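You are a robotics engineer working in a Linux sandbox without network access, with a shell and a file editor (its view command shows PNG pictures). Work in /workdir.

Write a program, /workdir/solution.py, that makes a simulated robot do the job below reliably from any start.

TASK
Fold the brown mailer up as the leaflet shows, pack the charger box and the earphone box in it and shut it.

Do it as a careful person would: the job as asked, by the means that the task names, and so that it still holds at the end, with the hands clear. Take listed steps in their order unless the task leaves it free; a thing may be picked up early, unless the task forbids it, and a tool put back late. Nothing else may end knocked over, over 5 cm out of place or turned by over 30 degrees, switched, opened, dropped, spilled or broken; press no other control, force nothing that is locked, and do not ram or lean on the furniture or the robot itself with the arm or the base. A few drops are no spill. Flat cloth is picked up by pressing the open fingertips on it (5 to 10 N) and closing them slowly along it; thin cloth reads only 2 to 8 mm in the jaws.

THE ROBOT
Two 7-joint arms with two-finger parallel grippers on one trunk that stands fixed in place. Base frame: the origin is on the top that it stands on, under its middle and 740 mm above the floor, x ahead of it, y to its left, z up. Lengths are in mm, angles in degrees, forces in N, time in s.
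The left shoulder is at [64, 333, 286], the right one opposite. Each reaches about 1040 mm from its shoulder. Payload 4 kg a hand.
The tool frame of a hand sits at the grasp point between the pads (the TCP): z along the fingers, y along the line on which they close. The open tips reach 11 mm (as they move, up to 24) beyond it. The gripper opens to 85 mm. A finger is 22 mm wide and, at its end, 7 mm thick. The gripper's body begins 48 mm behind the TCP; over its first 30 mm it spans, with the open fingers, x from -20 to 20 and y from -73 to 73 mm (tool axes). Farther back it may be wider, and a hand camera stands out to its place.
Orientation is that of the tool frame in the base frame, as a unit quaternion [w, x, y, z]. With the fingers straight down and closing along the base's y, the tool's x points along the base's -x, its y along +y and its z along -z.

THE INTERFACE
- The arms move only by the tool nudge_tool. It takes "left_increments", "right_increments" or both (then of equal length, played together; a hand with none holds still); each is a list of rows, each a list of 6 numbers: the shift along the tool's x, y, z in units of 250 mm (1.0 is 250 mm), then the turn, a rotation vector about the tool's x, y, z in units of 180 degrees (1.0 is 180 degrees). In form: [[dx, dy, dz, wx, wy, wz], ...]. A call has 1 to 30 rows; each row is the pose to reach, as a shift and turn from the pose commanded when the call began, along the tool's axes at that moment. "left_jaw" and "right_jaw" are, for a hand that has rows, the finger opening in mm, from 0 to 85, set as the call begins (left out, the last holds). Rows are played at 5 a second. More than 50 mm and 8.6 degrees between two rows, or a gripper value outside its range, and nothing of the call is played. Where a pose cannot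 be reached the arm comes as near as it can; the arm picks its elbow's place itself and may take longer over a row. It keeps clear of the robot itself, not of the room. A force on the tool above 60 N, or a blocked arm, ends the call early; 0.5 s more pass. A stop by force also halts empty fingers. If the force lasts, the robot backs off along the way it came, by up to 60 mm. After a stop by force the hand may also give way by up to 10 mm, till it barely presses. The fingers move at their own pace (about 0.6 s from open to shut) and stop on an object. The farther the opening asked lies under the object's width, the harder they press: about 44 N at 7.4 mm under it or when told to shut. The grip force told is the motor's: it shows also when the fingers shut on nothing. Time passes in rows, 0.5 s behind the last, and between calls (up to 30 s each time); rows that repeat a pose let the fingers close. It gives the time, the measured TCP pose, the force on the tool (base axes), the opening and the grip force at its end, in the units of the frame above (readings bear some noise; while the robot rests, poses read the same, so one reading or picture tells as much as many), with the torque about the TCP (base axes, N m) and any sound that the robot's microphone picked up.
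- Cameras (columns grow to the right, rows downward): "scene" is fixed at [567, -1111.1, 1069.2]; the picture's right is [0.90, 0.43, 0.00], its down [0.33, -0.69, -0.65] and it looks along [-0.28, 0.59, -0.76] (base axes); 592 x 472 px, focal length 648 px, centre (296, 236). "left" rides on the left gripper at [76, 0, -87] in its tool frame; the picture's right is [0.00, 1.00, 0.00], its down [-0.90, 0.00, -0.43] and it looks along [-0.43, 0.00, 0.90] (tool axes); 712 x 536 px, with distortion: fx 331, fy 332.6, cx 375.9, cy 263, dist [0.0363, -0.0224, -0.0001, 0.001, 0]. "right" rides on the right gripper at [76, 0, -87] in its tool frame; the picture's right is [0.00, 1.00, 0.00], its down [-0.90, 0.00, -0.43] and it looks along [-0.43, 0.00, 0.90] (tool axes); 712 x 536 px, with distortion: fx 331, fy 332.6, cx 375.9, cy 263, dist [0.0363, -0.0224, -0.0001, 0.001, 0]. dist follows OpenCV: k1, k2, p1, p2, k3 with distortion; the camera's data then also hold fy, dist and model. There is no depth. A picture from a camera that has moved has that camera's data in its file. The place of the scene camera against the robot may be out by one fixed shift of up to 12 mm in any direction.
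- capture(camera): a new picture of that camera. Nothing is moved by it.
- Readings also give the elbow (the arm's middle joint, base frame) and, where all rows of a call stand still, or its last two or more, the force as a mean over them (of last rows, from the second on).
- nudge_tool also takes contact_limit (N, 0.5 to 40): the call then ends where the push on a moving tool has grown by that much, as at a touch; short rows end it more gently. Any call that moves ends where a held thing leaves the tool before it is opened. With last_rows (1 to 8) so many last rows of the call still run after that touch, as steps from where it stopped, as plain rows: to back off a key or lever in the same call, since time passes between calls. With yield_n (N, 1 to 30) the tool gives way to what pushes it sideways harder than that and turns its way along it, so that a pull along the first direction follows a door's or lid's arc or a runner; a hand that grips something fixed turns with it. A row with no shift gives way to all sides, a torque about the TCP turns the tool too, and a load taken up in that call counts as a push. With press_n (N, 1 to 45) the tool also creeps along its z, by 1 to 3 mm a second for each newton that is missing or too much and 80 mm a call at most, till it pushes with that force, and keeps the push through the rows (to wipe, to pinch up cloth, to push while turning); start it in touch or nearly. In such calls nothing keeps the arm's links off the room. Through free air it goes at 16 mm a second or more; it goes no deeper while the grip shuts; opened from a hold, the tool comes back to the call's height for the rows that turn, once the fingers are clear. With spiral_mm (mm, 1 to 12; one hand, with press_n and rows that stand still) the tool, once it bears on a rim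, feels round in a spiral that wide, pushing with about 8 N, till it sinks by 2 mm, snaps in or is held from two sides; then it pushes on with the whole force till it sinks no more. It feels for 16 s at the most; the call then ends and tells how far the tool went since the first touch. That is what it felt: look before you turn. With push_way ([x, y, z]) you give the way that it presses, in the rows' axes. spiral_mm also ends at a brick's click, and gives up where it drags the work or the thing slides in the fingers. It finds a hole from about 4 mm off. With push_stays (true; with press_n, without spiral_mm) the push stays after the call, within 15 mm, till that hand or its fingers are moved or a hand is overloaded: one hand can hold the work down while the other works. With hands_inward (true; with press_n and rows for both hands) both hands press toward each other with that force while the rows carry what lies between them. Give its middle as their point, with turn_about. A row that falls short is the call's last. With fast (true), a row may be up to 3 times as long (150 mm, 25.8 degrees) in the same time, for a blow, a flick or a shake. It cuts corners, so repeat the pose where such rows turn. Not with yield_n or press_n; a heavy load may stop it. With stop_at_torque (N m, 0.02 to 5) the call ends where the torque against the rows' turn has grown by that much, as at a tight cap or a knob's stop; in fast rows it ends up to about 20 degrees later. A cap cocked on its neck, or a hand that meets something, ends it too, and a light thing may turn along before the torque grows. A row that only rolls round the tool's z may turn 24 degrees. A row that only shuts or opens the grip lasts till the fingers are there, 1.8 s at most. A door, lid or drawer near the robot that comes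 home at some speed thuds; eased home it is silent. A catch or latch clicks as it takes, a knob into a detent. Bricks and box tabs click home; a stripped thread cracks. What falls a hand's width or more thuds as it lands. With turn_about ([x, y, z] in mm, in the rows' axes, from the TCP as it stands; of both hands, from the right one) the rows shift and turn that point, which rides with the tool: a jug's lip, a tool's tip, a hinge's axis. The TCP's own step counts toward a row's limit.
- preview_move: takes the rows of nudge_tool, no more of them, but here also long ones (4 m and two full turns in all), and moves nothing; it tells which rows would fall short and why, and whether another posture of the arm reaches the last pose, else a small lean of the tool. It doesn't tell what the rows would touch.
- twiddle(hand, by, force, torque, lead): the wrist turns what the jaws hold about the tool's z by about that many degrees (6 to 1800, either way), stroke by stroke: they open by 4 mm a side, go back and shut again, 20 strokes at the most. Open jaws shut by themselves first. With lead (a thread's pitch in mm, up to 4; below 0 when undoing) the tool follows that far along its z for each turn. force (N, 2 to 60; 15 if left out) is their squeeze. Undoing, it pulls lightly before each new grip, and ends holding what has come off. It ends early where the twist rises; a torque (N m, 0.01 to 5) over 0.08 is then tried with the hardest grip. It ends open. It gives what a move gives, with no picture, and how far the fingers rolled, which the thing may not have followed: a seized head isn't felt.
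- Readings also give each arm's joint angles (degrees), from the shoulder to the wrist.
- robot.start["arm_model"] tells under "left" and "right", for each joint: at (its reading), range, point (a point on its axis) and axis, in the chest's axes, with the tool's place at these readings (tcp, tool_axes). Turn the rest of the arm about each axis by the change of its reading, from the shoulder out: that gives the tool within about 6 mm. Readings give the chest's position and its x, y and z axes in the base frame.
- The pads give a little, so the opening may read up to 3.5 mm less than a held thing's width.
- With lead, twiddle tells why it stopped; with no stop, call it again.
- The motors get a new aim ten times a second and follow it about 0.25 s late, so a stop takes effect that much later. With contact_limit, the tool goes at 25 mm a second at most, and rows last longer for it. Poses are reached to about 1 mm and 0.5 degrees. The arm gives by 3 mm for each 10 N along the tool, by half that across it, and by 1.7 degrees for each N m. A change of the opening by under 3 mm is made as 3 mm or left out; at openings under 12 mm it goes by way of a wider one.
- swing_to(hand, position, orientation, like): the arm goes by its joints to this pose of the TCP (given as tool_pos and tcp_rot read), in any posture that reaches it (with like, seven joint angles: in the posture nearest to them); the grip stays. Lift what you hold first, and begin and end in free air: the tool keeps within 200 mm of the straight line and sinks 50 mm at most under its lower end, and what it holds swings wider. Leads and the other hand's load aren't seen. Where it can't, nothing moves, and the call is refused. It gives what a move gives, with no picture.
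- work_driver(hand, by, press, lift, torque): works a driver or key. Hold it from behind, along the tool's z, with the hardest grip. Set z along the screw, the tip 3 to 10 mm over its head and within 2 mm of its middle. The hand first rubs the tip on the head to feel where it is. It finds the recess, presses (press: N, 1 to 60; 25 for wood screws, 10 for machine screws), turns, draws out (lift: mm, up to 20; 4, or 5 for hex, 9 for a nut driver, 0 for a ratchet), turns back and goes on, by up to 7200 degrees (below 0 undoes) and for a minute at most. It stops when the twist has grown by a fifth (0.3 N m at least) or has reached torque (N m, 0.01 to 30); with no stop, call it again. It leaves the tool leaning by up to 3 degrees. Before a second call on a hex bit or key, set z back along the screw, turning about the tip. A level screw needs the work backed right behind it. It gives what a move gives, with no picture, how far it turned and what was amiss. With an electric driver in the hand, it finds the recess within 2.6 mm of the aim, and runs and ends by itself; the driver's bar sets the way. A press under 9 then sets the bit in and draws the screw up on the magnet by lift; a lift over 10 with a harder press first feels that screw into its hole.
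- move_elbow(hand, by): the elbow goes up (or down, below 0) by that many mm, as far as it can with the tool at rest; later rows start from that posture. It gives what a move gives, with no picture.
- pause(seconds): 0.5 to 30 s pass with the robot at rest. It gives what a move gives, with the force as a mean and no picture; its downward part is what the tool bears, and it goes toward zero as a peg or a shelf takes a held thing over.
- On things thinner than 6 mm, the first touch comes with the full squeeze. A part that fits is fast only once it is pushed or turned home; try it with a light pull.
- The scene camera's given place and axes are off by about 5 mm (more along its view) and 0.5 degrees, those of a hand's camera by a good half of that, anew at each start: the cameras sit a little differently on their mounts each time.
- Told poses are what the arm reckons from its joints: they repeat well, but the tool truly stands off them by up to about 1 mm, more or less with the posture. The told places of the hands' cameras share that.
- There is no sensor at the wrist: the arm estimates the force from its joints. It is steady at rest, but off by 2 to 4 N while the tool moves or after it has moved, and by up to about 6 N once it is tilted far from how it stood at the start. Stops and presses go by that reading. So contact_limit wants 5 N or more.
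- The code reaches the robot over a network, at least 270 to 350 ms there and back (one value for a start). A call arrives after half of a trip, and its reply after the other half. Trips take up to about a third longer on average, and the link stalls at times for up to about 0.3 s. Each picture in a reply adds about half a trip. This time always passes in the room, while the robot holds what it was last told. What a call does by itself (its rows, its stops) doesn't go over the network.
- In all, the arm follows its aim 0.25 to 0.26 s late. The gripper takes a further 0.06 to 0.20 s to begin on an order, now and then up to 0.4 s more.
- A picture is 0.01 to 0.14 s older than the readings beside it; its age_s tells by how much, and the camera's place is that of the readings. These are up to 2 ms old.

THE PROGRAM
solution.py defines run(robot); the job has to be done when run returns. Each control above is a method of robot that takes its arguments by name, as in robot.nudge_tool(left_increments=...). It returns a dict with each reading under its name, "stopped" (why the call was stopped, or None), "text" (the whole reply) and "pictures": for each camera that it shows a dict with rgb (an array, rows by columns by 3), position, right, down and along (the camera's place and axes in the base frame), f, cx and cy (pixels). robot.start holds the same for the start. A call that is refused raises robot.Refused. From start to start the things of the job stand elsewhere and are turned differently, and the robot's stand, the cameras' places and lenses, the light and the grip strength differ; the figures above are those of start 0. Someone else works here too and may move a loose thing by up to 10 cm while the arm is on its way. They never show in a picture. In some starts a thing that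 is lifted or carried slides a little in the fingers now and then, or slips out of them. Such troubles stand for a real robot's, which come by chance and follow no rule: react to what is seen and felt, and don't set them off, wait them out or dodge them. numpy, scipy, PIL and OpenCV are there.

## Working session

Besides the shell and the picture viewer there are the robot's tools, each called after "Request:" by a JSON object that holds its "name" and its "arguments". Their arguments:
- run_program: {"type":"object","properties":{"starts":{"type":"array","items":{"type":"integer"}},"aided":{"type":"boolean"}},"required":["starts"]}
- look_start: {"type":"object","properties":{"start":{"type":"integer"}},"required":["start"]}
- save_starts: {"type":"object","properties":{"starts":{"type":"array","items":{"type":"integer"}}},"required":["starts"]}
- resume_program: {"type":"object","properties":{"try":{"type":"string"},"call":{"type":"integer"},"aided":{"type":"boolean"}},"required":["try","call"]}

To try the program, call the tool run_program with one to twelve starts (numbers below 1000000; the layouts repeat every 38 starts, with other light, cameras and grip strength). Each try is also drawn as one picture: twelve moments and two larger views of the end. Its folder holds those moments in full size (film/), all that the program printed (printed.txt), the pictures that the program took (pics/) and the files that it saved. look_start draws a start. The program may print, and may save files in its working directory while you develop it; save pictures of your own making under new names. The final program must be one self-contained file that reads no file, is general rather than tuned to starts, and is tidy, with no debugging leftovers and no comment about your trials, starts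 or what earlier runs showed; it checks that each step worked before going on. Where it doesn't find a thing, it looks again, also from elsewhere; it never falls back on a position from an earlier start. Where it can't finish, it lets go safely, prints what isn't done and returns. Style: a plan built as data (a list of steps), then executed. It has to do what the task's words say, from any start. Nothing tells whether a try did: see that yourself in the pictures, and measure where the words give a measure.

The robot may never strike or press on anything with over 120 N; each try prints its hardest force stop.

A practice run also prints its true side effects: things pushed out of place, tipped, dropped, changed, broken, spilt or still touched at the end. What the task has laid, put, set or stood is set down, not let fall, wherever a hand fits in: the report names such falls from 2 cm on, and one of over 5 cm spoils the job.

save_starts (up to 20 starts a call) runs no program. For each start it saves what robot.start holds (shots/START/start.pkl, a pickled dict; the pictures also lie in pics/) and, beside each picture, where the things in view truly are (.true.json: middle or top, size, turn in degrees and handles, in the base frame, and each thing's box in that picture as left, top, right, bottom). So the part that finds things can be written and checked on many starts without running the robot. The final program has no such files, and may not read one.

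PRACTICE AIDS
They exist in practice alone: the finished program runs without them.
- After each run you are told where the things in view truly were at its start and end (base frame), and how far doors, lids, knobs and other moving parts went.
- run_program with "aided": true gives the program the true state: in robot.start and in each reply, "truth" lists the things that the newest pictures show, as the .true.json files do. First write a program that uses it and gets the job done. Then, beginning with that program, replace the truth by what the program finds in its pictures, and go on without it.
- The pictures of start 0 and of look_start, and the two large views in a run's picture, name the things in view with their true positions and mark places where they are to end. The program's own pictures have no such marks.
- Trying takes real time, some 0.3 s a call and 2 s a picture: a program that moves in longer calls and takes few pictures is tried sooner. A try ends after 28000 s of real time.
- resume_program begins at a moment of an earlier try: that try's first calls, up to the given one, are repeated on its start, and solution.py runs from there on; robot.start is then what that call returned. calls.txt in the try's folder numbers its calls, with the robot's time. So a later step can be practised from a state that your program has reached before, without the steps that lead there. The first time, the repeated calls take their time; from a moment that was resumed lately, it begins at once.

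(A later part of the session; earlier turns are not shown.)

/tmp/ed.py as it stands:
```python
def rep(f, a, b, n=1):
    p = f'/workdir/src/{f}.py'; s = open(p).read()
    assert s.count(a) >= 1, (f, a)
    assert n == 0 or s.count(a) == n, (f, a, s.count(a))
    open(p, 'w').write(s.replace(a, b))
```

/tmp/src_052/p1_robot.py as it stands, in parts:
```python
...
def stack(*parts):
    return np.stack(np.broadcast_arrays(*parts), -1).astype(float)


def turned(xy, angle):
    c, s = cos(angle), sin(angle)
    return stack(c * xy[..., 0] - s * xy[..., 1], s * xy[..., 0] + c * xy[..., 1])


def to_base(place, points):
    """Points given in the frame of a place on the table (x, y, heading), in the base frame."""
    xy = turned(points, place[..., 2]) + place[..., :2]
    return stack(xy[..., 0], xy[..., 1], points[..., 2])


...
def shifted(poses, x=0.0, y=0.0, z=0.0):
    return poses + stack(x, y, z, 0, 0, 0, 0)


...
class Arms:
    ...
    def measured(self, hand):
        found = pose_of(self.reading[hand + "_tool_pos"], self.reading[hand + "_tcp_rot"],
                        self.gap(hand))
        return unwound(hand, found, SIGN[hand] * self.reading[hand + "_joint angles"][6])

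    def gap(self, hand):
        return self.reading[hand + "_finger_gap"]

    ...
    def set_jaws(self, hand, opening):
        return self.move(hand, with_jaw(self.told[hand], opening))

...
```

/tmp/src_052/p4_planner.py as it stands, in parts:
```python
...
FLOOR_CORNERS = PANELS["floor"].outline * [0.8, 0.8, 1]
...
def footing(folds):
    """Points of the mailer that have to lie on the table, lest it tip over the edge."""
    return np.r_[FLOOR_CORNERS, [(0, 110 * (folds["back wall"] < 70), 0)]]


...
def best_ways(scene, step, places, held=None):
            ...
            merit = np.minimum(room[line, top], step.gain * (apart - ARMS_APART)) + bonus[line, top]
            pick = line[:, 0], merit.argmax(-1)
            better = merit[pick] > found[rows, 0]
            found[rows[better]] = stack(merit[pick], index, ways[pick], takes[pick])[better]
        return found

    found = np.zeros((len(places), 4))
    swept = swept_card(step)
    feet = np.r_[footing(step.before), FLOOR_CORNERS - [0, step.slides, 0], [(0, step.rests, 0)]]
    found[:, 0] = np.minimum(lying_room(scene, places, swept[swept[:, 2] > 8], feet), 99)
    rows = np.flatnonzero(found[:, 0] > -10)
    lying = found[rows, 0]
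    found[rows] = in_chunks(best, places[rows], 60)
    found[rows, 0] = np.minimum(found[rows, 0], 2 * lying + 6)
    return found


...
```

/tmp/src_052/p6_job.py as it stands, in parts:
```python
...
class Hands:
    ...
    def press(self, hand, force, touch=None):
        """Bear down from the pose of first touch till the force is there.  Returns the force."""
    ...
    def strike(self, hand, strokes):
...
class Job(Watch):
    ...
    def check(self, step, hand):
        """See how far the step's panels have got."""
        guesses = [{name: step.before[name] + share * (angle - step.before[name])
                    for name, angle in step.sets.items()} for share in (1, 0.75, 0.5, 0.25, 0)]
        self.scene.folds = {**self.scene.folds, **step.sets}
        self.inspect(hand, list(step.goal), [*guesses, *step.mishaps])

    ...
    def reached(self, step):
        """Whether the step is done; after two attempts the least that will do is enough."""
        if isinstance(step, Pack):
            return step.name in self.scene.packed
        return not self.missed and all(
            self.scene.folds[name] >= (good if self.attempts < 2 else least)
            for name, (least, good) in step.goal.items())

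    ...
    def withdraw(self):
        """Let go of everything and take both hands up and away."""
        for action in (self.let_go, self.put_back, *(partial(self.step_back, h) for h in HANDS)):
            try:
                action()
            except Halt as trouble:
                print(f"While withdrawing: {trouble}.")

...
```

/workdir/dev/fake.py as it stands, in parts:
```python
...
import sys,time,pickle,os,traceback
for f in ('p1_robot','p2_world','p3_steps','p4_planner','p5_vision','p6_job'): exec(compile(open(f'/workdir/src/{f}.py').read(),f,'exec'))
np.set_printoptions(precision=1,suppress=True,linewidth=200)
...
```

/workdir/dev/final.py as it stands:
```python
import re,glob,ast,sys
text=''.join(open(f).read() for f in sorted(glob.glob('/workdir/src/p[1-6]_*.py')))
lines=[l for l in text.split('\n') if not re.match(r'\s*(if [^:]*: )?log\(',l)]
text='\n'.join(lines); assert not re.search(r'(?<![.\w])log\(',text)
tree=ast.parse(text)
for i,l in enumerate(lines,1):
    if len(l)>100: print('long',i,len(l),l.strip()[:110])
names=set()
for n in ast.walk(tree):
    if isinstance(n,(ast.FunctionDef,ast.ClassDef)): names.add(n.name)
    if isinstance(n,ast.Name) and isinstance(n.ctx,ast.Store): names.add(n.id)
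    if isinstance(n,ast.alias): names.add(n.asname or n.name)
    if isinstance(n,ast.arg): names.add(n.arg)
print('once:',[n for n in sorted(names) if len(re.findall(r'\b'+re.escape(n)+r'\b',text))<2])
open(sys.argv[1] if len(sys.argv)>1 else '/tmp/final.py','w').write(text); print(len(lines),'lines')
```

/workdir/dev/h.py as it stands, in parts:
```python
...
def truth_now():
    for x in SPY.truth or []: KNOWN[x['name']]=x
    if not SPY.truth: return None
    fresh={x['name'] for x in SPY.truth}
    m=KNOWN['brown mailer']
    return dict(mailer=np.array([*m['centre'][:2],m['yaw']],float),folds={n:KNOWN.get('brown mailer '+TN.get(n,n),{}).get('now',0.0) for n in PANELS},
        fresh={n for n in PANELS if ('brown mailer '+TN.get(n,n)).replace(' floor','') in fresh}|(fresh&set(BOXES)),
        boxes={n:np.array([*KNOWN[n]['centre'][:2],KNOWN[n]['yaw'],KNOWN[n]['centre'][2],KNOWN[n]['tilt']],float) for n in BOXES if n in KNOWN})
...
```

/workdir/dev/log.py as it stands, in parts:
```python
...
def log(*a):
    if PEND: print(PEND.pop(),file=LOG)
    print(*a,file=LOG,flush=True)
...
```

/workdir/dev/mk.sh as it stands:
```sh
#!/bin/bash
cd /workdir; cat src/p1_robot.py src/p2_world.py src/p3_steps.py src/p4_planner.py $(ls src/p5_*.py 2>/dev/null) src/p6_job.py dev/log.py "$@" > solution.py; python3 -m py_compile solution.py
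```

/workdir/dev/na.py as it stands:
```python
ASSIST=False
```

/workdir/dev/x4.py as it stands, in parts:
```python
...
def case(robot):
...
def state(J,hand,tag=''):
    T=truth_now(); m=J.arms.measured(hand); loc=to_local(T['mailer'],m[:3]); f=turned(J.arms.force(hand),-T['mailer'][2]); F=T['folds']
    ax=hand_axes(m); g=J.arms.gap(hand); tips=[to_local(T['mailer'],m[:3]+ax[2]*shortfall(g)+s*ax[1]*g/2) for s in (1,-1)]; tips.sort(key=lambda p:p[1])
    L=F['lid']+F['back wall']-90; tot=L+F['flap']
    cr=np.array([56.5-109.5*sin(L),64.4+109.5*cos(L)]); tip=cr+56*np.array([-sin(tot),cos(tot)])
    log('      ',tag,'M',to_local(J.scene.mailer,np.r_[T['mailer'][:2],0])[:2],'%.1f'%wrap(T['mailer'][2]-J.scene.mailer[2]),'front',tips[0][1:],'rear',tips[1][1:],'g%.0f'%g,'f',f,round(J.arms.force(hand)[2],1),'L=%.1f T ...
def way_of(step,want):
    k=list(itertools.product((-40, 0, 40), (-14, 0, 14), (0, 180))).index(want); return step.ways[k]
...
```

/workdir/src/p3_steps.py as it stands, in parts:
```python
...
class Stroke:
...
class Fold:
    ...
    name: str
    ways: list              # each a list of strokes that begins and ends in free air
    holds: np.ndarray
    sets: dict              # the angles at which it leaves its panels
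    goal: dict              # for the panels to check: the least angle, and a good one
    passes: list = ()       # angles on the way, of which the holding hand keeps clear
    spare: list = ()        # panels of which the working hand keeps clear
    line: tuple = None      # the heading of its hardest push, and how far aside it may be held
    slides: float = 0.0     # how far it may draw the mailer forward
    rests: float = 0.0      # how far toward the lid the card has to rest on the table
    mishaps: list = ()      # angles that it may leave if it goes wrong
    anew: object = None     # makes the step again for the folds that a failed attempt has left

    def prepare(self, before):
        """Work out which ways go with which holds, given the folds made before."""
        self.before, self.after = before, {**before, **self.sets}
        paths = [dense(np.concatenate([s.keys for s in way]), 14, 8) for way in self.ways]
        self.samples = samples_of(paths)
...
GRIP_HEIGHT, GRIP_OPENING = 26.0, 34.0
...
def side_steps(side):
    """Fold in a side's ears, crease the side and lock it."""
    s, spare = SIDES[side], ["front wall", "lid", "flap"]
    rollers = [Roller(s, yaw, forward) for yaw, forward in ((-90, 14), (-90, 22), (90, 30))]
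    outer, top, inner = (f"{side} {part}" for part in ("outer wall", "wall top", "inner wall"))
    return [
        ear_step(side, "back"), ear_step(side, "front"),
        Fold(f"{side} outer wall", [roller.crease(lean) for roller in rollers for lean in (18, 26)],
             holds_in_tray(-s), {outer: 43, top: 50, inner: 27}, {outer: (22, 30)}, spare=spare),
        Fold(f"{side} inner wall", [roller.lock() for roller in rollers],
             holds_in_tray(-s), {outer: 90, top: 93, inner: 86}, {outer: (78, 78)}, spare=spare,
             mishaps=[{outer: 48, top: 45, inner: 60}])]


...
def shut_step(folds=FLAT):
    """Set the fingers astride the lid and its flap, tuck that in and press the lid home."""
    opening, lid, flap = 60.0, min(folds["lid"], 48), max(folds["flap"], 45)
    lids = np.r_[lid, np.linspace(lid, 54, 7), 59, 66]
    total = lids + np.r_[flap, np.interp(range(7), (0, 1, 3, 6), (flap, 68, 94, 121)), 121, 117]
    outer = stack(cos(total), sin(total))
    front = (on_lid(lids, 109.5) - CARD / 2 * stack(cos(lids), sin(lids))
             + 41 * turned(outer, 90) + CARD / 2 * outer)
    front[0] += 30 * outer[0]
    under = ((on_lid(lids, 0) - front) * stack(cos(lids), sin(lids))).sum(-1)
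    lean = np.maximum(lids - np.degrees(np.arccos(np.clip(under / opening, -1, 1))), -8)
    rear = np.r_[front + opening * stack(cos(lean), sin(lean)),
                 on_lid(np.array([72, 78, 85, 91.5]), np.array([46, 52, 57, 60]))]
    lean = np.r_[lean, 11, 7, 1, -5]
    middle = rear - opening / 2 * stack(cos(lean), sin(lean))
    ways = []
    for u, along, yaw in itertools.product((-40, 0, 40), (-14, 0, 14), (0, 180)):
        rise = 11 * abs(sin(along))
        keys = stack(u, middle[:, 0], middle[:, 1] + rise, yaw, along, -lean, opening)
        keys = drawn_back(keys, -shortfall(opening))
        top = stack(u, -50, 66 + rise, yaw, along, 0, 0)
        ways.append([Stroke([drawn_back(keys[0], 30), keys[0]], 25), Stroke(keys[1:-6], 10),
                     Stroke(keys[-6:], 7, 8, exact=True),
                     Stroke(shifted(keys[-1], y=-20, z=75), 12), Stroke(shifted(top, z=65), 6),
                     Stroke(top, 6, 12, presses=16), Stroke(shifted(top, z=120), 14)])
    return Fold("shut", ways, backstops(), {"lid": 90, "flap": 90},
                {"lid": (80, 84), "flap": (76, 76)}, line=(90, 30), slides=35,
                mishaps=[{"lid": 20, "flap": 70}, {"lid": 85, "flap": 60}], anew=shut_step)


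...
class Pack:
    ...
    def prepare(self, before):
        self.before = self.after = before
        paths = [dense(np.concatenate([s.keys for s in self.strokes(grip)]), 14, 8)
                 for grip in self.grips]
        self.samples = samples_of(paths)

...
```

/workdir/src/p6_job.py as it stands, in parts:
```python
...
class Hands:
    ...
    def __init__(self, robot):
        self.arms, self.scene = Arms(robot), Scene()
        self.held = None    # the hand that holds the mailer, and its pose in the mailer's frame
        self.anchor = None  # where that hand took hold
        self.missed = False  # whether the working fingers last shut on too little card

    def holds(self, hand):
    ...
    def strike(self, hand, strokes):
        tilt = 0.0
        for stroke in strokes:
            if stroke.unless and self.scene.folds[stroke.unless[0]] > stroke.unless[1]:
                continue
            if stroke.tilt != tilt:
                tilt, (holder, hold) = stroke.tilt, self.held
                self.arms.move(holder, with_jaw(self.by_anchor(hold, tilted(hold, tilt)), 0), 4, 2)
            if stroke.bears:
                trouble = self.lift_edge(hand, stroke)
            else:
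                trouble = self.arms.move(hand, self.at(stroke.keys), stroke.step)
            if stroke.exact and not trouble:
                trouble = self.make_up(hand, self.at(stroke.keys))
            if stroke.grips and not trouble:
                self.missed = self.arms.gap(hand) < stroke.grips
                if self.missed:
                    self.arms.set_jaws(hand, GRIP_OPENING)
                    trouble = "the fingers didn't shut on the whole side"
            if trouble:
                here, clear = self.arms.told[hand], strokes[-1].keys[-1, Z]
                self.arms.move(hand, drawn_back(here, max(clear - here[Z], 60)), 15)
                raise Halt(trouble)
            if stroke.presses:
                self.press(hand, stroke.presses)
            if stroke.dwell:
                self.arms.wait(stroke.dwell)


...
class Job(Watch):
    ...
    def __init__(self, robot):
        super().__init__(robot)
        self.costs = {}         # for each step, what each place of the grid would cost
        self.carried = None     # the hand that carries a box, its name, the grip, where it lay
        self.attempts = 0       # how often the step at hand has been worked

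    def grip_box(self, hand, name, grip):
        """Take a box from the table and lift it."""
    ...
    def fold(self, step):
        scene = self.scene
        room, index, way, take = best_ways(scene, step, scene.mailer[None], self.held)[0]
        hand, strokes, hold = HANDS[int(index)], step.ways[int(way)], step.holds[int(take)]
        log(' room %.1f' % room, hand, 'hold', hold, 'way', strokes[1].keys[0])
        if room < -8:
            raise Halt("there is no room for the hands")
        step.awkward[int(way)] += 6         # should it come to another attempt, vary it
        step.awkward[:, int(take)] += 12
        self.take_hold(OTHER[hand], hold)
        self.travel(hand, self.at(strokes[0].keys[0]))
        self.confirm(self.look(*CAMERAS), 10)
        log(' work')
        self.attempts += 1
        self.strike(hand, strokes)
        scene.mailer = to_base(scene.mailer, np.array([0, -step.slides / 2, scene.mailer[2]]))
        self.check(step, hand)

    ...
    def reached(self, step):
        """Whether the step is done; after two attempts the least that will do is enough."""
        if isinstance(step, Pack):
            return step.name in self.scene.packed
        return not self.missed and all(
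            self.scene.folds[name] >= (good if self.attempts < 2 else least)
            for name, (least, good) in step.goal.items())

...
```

```bash
cd /workdir; cat > /tmp/e.py <<'EOF'
exec(open('/tmp/ed.py').read())
rep('p3_steps','''    slides: float = 0.0     # how far it may draw the mailer forward
''','''    felt: bool = False      # whether it counts as done only once the fingers have felt it so
''')
rep('p3_steps','''        top = stack(u, -50, 66 + rise, yaw, along, 0, 0)''','''        top = stack(u, -34, 66 + rise, yaw, along, 0, 0)''')
rep('p3_steps','''                     Stroke(shifted(keys[-1], y=-20, z=75), 12), Stroke(shifted(top, z=65), 6),''',
'''                     Stroke(shifted(keys[-1], y=-8, z=75), 12), Stroke(shifted(top, z=65), 6),''')
rep('p3_steps','''                {"lid": (80, 84), "flap": (76, 76)}, line=(90, 30), slides=35,
                mishaps=[{"lid": 20, "flap": 70}, {"lid": 85, "flap": 60}], anew=shut_step)''',
'''                {"lid": (80, 82), "flap": (76, 76)}, line=(90, 30), felt=True, anew=shut_step,
                mishaps=[{"lid": lid, "flap": flap}
                         for lid, flap in ((20, 70), (85, 60), (63, 105))])''')
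rep('p3_steps','''             mishaps=[{outer: 48, top: 45, inner: 60}])]''','''             felt=True, mishaps=[{outer: 48, top: 45, inner: 60}])]''')
rep('p4_planner','''footing(step.before), FLOOR_CORNERS - [0, step.slides, 0], [(0, step.rests, 0)]]''','''footing(step.before), [(0, step.rests, 0)]]''')
rep('p6_job','''        self.missed = False  # whether the working fingers last shut on too little card
''','')
rep('p6_job','''            if stroke.grips and not trouble:
                self.missed = self.arms.gap(hand) < stroke.grips
                if self.missed:
                    self.arms.set_jaws(hand, GRIP_OPENING)
                    trouble = "the fingers didn't shut on the whole side"
''','''            if stroke.grips and not trouble and self.arms.gap(hand) < stroke.grips:
                self.arms.set_jaws(hand, GRIP_OPENING)
                trouble = "the fingers didn't shut on the whole side"
            if stroke.presses and not trouble:
                self.press(hand, stroke.presses)
                log('   pressed to %.1f' % (self.arms.measured(hand)[Z] - stroke.keys[-1, Z]))
                if self.arms.measured(hand)[Z] > stroke.keys[-1, Z] + 6:
                    trouble = "the card didn't go all the way down"
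''')
rep('p6_job','''            if stroke.presses:
                self.press(hand, stroke.presses)
            if stroke.dwell:''','''            if stroke.dwell:''')
rep('p6_job','''        self.strike(hand, strokes)
        scene.mailer = to_base(scene.mailer, np.array([0, -step.slides / 2, scene.mailer[2]]))
''','''        self.unfelt = step.felt
        self.strike(hand, strokes)
        self.unfelt = False
''')
rep('p6_job','''        self.attempts = 0       # how often the step at hand has been worked
''','''        self.attempts = 0       # how often the step at hand has been worked
        self.unfelt = False     # whether the fingers have yet to feel that it is done
''')
rep('p6_job','return not self.missed and all(','return not self.unfelt and all(')
EOF
python3 /tmp/e.py; sed -n 55,100p src/p4_planner.py; grep -n "def footing" -A16 src/*.py; grep -B1 -A6 "pressed\|def press" /dev/null; grep -h -A4 "g9\.[0-9].*$" runs/052_start173/log.txt | sed -E 's/ (Li|Lo|Lt|Rbe|Rfe|Lbe|Lfe|Lw|Rw|T|B|F)=[-0-9]+//g' | head -30 | cut -c1-200
```

```text
            hold_room = np.minimum(hold_room, scene.inset(holds[..., :3]) - 12).min(-1)
            rooms = np.broadcast_arrays(work_room[rows, :, None], hold_room[:, None], step.fits)
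            room = np.minimum(np.min(rooms, 0), AMPLE)
            bonus = 0.02 * np.minimum(rooms, 70).sum(0) - step.awkward
            if held is not None and held[0] == OTHER[hand]:
                bonus = bonus + 12 * ((norm(step.holds - held[1]) < 1) & (room > ENOUGH))
            room, bonus = (part.reshape(len(rows), step.fits.size) for part in (room, bonus))
            top = np.argsort(-room - bonus, -1)[:, :12 if len(places) > 1 else 200]
            ways, takes = np.unravel_index(top, step.fits.shape)
            line = np.arange(len(rows))[:, None]
            apart = mutual_gap(work[rows[:, None], ways], hold[line, takes, :1]).min(-1)
            merit = np.minimum(room[line, top], step.gain * (apart - ARMS_APART)) + bonus[line, top]
            pick = line[:, 0], merit.argmax(-1)
            better = merit[pick] > found[rows, 0]
            found[rows[better]] = stack(merit[pick], index, ways[pick], takes[pick])[better]
        return found

    found = np.zeros((len(places), 4))
    swept = swept_card(step)
    feet = np.r_[footing(step.before), [(0, step.rests, 0)]]
    found[:, 0] = np.minimum(lying_room(scene, places, swept[swept[:, 2] > 8], feet), 99)
    rows = np.flatnonzero(found[:, 0] > -10)
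    lying = found[rows, 0]
    found[rows] = in_chunks(best, places[rows], 60)
    found[rows, 0] = np.minimum(found[rows, 0], 2 * lying + 6)
    return found


def cramped(scene, step):
    return step.rooms(scene, scene.mailer[None])[0] < ENOUGH


def cost_of(room):
    return np.where(room > 0, 0.6 * np.maximum(AMPLE - room, 0) ** 2, np.inf)


def within_reach(scene):
    spans = np.array([norm(GRID[:, :2] - SHOULDER[hand][:2]) for hand in HANDS])
    return (spans.max(0) < 900) & (spans.min(0) > 150) & (scene.inset(GRID * [1, 1, 0]) > 45)


def outlook(scene, steps):
    """For each step and each place of the grid, what it costs to do it there and go on."""
    rows = np.flatnonzero(within_reach(scene))
    costs, onward = {}, np.zeros(len(GRID))
    for step in reversed(steps):
src/p4_planner.py:19:def footing(folds):
src/p4_planner.py-20-    """Points of the mailer that have to lie on the table, lest it tip over the edge."""
src/p4_planner.py-21-    return np.r_[FLOOR_CORNERS, [(0, 110 * (folds["back wall"] < 70), 0)]]
src/p4_planner.py-22-
src/p4_planner.py-23-
src/p4_planner.py-24-def lying_room(scene, places, points, feet):
src/p4_planner.py-25-    """The room that card with these edge points and this footing has at each place."""
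src/p4_planner.py-26-    raised = points[points[:, 2] > 8]
src/p4_planner.py-27-
src/p4_planner.py-28-    def room(some):
src/p4_planner.py-29-        gaps = [scene.room_gap(to_base(some[:, None], points)).min(-1) - 12,
src/p4_planner.py-30-                scene.inset(to_base(some[:, None], feet)).min(-1)]
src/p4_planner.py-31-        upright = to_base(some[:, None], raised)
src/p4_planner.py-32-        return np.min(gaps + [rod_gap(upright, a, b).min(-1, initial=999) - r - 8
src/p4_planner.py-33-                              for a, b, r in STAND[:5]], 0)
src/p4_planner.py-34-    return in_chunks(room, places, 2000)
src/p4_planner.py-35-
  #229 554s nudge L1 g9.2 l[0 0 0] r[0 -3 1] M330,429,2 y58 t1 Ri=109 Ro=90 Rt=71 stopped in row 1 (left hand): the held thing left the tool; the commanded pose is now the measured one 
  #230 555s nudge L1 g9.2 l[0 0 0] r[0 -3 1] M331,429,2 y58 t1 Ri=108 Ro=90 Rt=71  
  #231 557s nudge L6 g9.2 l[-2 -1 25] r[2 0 -1] M331,429,2 y58 t0 Ri=98 Ro=90 Rt=81   lag[ -0.9   0.2 -10.5]
  #232 559s nudge L6 g30.4 l[0 -1 -3] r[0 0 0] M330,428,2 y58 t0 Ri=96 Ro=89 Rt=82  
  #233 560s nudge L3 g0.0 l[-1 -2 1] r[0 0 -1] M330,429,2 y58 t0 Ri=96 Ro=89 Rt=82  
  #234 562s nudge L3 g0.0 l[-1 -2 15] r[1 0 0] M330,429,2 y58 t0 Ri=96 Ro=89 Rt=82   lag[-2.2 -0.8 -7.4]
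  #235 563s nudge L3 g0.0 l[-1 -1 30] r[1 0 0] M330,429,2 y58 t0 Ri=85 Ro=89 Rt=94   lag[ -4.3  -1.3 -14.6]
--
  #327 766s nudge R1 g9.7 l[0 -5 -2] r[1 5 0] M320,-283,2 y91 t0 Ri=86 Ro=89 Rt=92  
  #328 768s nudge R6 g9.7 l[0 -5 -2] r[-1 6 23] M320,-282,2 y91 t0 Ri=86 Ro=89 Rt=92   lag[ 0.   0.3 -8.8]
  #329 770s nudge R6 g30.4 l[-2 0 -1] r[2 -1 -1] M320,-280,2 y91 t0 Ri=86 Ro=89 Rt=92   lag[1.  1.4 0.3]
  #330 772s nudge R3 g0.0 l[-1 -1 -2] r[2 0 0] M320,-280,2 y91 t0 Ri=86 Ro=89 Rt=92  
  #331 773s nudge R3 g0.0 l[-1 -1 -2] r[3 0 18] M320,-280,2 y91 t0 Ri=86 Ro=89 Rt=92   lag[-2.3  1.6 -6.8]
  #332 774s nudge R3 g0.0 l[-1 -1 -2] r[4 0 31] M320,-280,2 y91 t0 Ri=86 Ro=89 Rt=92   lag[ -4.1   1.8 -12.7]
```

```bash
cd /workdir; cat > dev/x5.py <<'EOF'
def run(robot):
    J,hand,want=case(robot); step=shut_step(); w=way_of(step,want)
    step.prepare(J.scene.folds); J.scene.mailer=J.scene.mailer+np.r_[turned(np.array([0,ERR]),J.scene.mailer[2]),0]
    J.strike(hand,w); state(J,hand); J.check(step,hand); log(J.scene.folds, J.reached(step)); J.withdraw(); log('END',truth_now())
ERR=-5
EOF
dev/mk.sh dev/na.py dev/h.py dev/x0.py dev/x4.py dev/x5.py
```

```text
(no output)
```

Request:
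{"name": "resume_program", "arguments": {"try": "052_start172", "call": 435, "aided": true}}

```text
start 172: the program ran to its end; ended at 1045 s after 21 calls; force stops 0; side effects: none; picture: runs/055_start172/film.png
truly, at the start (base frame, mm): brown mailer middle [191.0, -136.0, 2.0], turned 112.0 degrees; charger box middle [234.0, -558.0, 10.0], turned 132.0 degrees; brown mailer inside top [187.0, -138.0, 3.0], turned 112.0 degrees; earphone box middle [72.0, 166.0, 9.0], turned -34.0 degrees; brown mailer front wall middle [273.0, -104.0, 2.0], turned to 0.0 degrees (shut 90.0, open 0.0); brown mailer left front ear middle [316.0, -216.0, 2.0], turned to -0.0 degrees (shut 90.0, open 0.0); brown mailer right front ear middle [227.0, 7.0, 2.0], turned to -0.0 degrees (shut 90.0, open 0.0); brown mailer left outer wall middle [239.0, -257.0, 2.0], turned to -0.0 degrees (shut 90.0, open 0.0); brown mailer left wall top middle [252.0, -290.0, 2.0], turned to 0.0 degrees (shut 90.0, open 0.0); brown mailer left inner wall middle [264.0, -322.0, 2.0], turned to 0.0 degrees (shut 90.0, open 0.0); brown mailer right outer wall middle [143.0, -16.0, 2.0], turned to -0.0 degrees (shut 90.0, open 0.0)
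truly, at the end (base frame, mm): brown mailer middle [244.0, -205.0, 2.0], turned 28.0 degrees; brown mailer front wall middle [271.0, -255.0, 33.0], turned to 89.4 degrees (shut 90.0, open 0.0); brown mailer tuck flap middle [270.0, -252.0, 32.0], turned to 88.1 degrees (shut 90.0, open 0.0); brown mailer lid middle [244.0, -204.0, 62.0], turned to 91.5 degrees (shut 90.0, open 0.0); brown mailer left wall top middle [160.0, -250.0, 64.0], turned to 93.4 degrees (shut 90.0, open 0.0); brown mailer left lid wing middle [167.0, -245.0, 39.0], turned to 90.6 degrees (shut 90.0, open 0.0); brown mailer left inner wall middle [164.0, -248.0, 33.0], turned to 86.0 degrees (shut 90.0, open 0.0); brown mailer left outer wall middle [157.0, -251.0, 33.0], turned to 89.6 degrees (shut 90.0, open 0.0); brown mailer right wall top middle [328.0, -160.0, 64.0], turned to 93.9 degrees (shut 90.0, open 0.0); brown mailer back wall middle [218.0, -156.0, 33.0], turned to 90.9 degrees (shut 90.0, open 0.0); brown mailer right lid wing middle [320.0, -163.0, 39.0], turned to 92.1 degrees (shut 90.0, open 0.0); brown mailer right back ear middle [313.0, -133.0, 31.0], turned to 89.5 degrees (shut 90.0, open 0.0); brown mailer right inner wall middle [325.0, -162.0, 33.0], turned to 85.4 degrees (shut 90.0, open 0.0); brown mailer right outer wall middle [331.0, -158.0, 33.0], turned to 89.6 degrees (shut 90.0, open 0.0)
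truly, parts that move: brown mailer front wall turns from 90 (shut) to 0 (open) degrees: 0 at the start, 0 to 90.3 on the way, 89.4 at the end; brown mailer left front ear turns from 90 (shut) to 0 (open) degrees: -0 at the start, -0 to -0 on the way, -0 at the end; brown mailer right front ear turns from 90 (shut) to 0 (open) degrees: -0 at the start, -0 to 89.5 on the way, 89.5 at the end; brown mailer left outer wall turns from 90 (shut) to 0 (open) degrees: -0 at the start, -0 to 89.6 on the way, 89.6 at the end; brown mailer left wall top turns from 90 (shut) to 0 (open) degrees: 0 at the start, 0 to 93.5 on the way, 93.4 at the end; brown mailer left inner wall turns from 90 (shut) to 0 (open) degrees: 0 at the start, 0 to 86 on the way, 86 at the end; brown mailer right outer wall turns from 90 (shut) to 0 (open) degrees: -0 at the start, -0 to 89.6 on the way, 89.6 at the end; brown mailer right back ear turns from 90 (shut) to 0 (open) degrees: 89.5 at the start, 89.5 to 89.5 on the way, 89.5 at the end
```

```bash
cd /workdir; cat runs/055_start172/log.txt | sed -E 's/ (Li|Lo|Lt|Rbe|Rfe|Lbe|Lfe|Ri|Ro|Rt)=[-0-9]+//g' | cut -c1-220
```

```text
  #2 986s pause  l[0 1 0] r[0 -1 -1] M241,-200,2 y30 t0 B=89 F=90 Lw=90 Rw=92 T=43  
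052_start172 [ 239.7 -200.7   30.1]
  #3 988s nudge R3 g59.9 l[0 1 0] r[0 0 -1] M241,-200,2 y30 t0 B=89 F=90 Lw=90 Rw=92 T=43  
  #4 993s nudge R20 g62.7 l[0 2 0] r[0 -3 7] M238,-197,2 y30 t0 B=91 F=90 Lid=56 Lw=90 Rw=92 T=107   lag[ 0.3  0.6 -2.1]
  #5 994s nudge R9 g60.5 l[0 2 -1] r[-1 1 1] M239,-199,2 y30 t0 B=91 F=89 Lid=74 Lw=90 Rw=92 T=101 stopped in row 6 (right hand): the held thing left the tool; the commanded pose is now the measured one 
  #6 996s nudge R4 g59.9 l[0 2 -1] r[0 0 1] M244,-205,2 y28 t0 B=91 F=89 Lid=90 Lw=90 Rw=92 T=88  
   short -0.5
  #7 1005s pause  l[0 2 -1] r[0 -1 1] M244,-205,2 y28 t0 B=91 F=89 Lid=91 Lw=90 Rw=92 T=88  
  #8 1007s nudge R7 g59.9 l[0 2 -1] r[0 -1 0] M244,-205,2 y28 t0 B=91 F=89 Lid=91 Lw=90 Rw=92 T=88  
  #9 1009s nudge R2 g0.0 l[0 2 -1] r[0 0 0] M244,-205,2 y28 t0 B=91 F=89 Lid=91 Lw=90 Rw=92 T=88  
  #10 1012s nudge R11 g0.0 l[0 2 -1] r[0 0 -1] M244,-205,2 y28 t0 B=91 F=89 Lid=91 Lw=90 Rw=92 T=88  
  #11 1013s nudge R2 g0.0 l[0 2 -1] r[0 0 0] M244,-205,2 y28 t0 B=91 F=89 Lid=91 Lw=90 Rw=92 T=88  
  #12 1014s nudge R2 g0.0 l[0 2 -1] r[0 -1 9] M244,-205,2 y28 t0 B=91 F=89 Lid=91 Lw=90 Rw=92 T=88   lag[-1.1 -0.7 -3.8]
  #13 1016s nudge R2 g0.0 l[0 2 -1] r[0 -1 20] M244,-205,2 y28 t0 B=91 F=89 Lid=91 Lw=90 Rw=92 T=88   lag[-2.2 -1.2 -7.5]
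   pressed to -4.5
  #14 1029s pause  l[0 2 -1] r[0 -1 20] M244,-205,2 y28 t0 B=91 F=89 Lid=91 Lw=90 Rw=92 T=88  
  #15 1031s nudge R10 g0.0 l[0 2 -1] r[-1 0 -1] M244,-205,2 y28 t0 B=90 F=89 Lid=91 Lw=90 Rw=92 T=88  
        M [ 1.6 -0.9] -2.1 front [-31.7 186.2] rear [-31.7 186.2] g0 f [-1.   0.5] -1.7 L=92.4 T=88.1 F=89.4 Lw=91 Rw=92 flap tip [-52.4   3.8]
  #16 1034s nudge R10 g0.0 l[0 2 -1] r[0 -1 -1] M244,-205,2 y28 t0 B=90 F=89 Lid=91 Lw=90 Rw=92 T=88  
   view right [ 277.1 -203.9  160.5  -30.2   30.     0.1    0. ]
   see [17, 18] 0.8s 0.77 n571 lead88 err [-1.   0.6  0.2] Rbe 84/89
{'floor': np.float64(0.0), 'front wall': np.float64(88.50439413296006), 'back wall': np.float64(92.53804869276568), 'lid': np.float64(88.03189548257865), 'flap': np.float64(87.06704912719272), 'left front ear': np.float6
  #19 1038s nudge L6 g0.0 l[0 0 0] r[0 -1 -1] M244,-205,2 y28 t0 B=90 F=89 Lid=91 Lw=90 Rw=92 T=88  
  #20 1042s nudge L15 g0.0 l[0 0 0] r[0 -1 -1] M244,-205,2 y28 t0 B=90 F=89 Lid=91 Lw=90 Rw=92 T=88  
  #21 1045s nudge R6 g0.0 l[0 0 0] r[-1 0 -1] M244,-205,2 y28 t0 B=90 F=89 Lid=91 Lw=90 Rw=92 T=88  
END {'mailer': array([ 244., -205.,   28.]), 'folds': {'floor': 0.0, 'front wall': 89.4, 'back wall': 90.9, 'lid': 91.5, 'flap': 88.1, 'left front ear': 0.0, 'left back ear': 0.0, 'left wing': 90.6, 'left outer wall': 89
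```

```bash
cd /workdir; rm -f /tmp/outlook_*.pkl; python3 dev/final.py /tmp/final.py; dev/mk.sh dev/na.py dev/h.py
```

```text
once: ['run']
2634 lines
```

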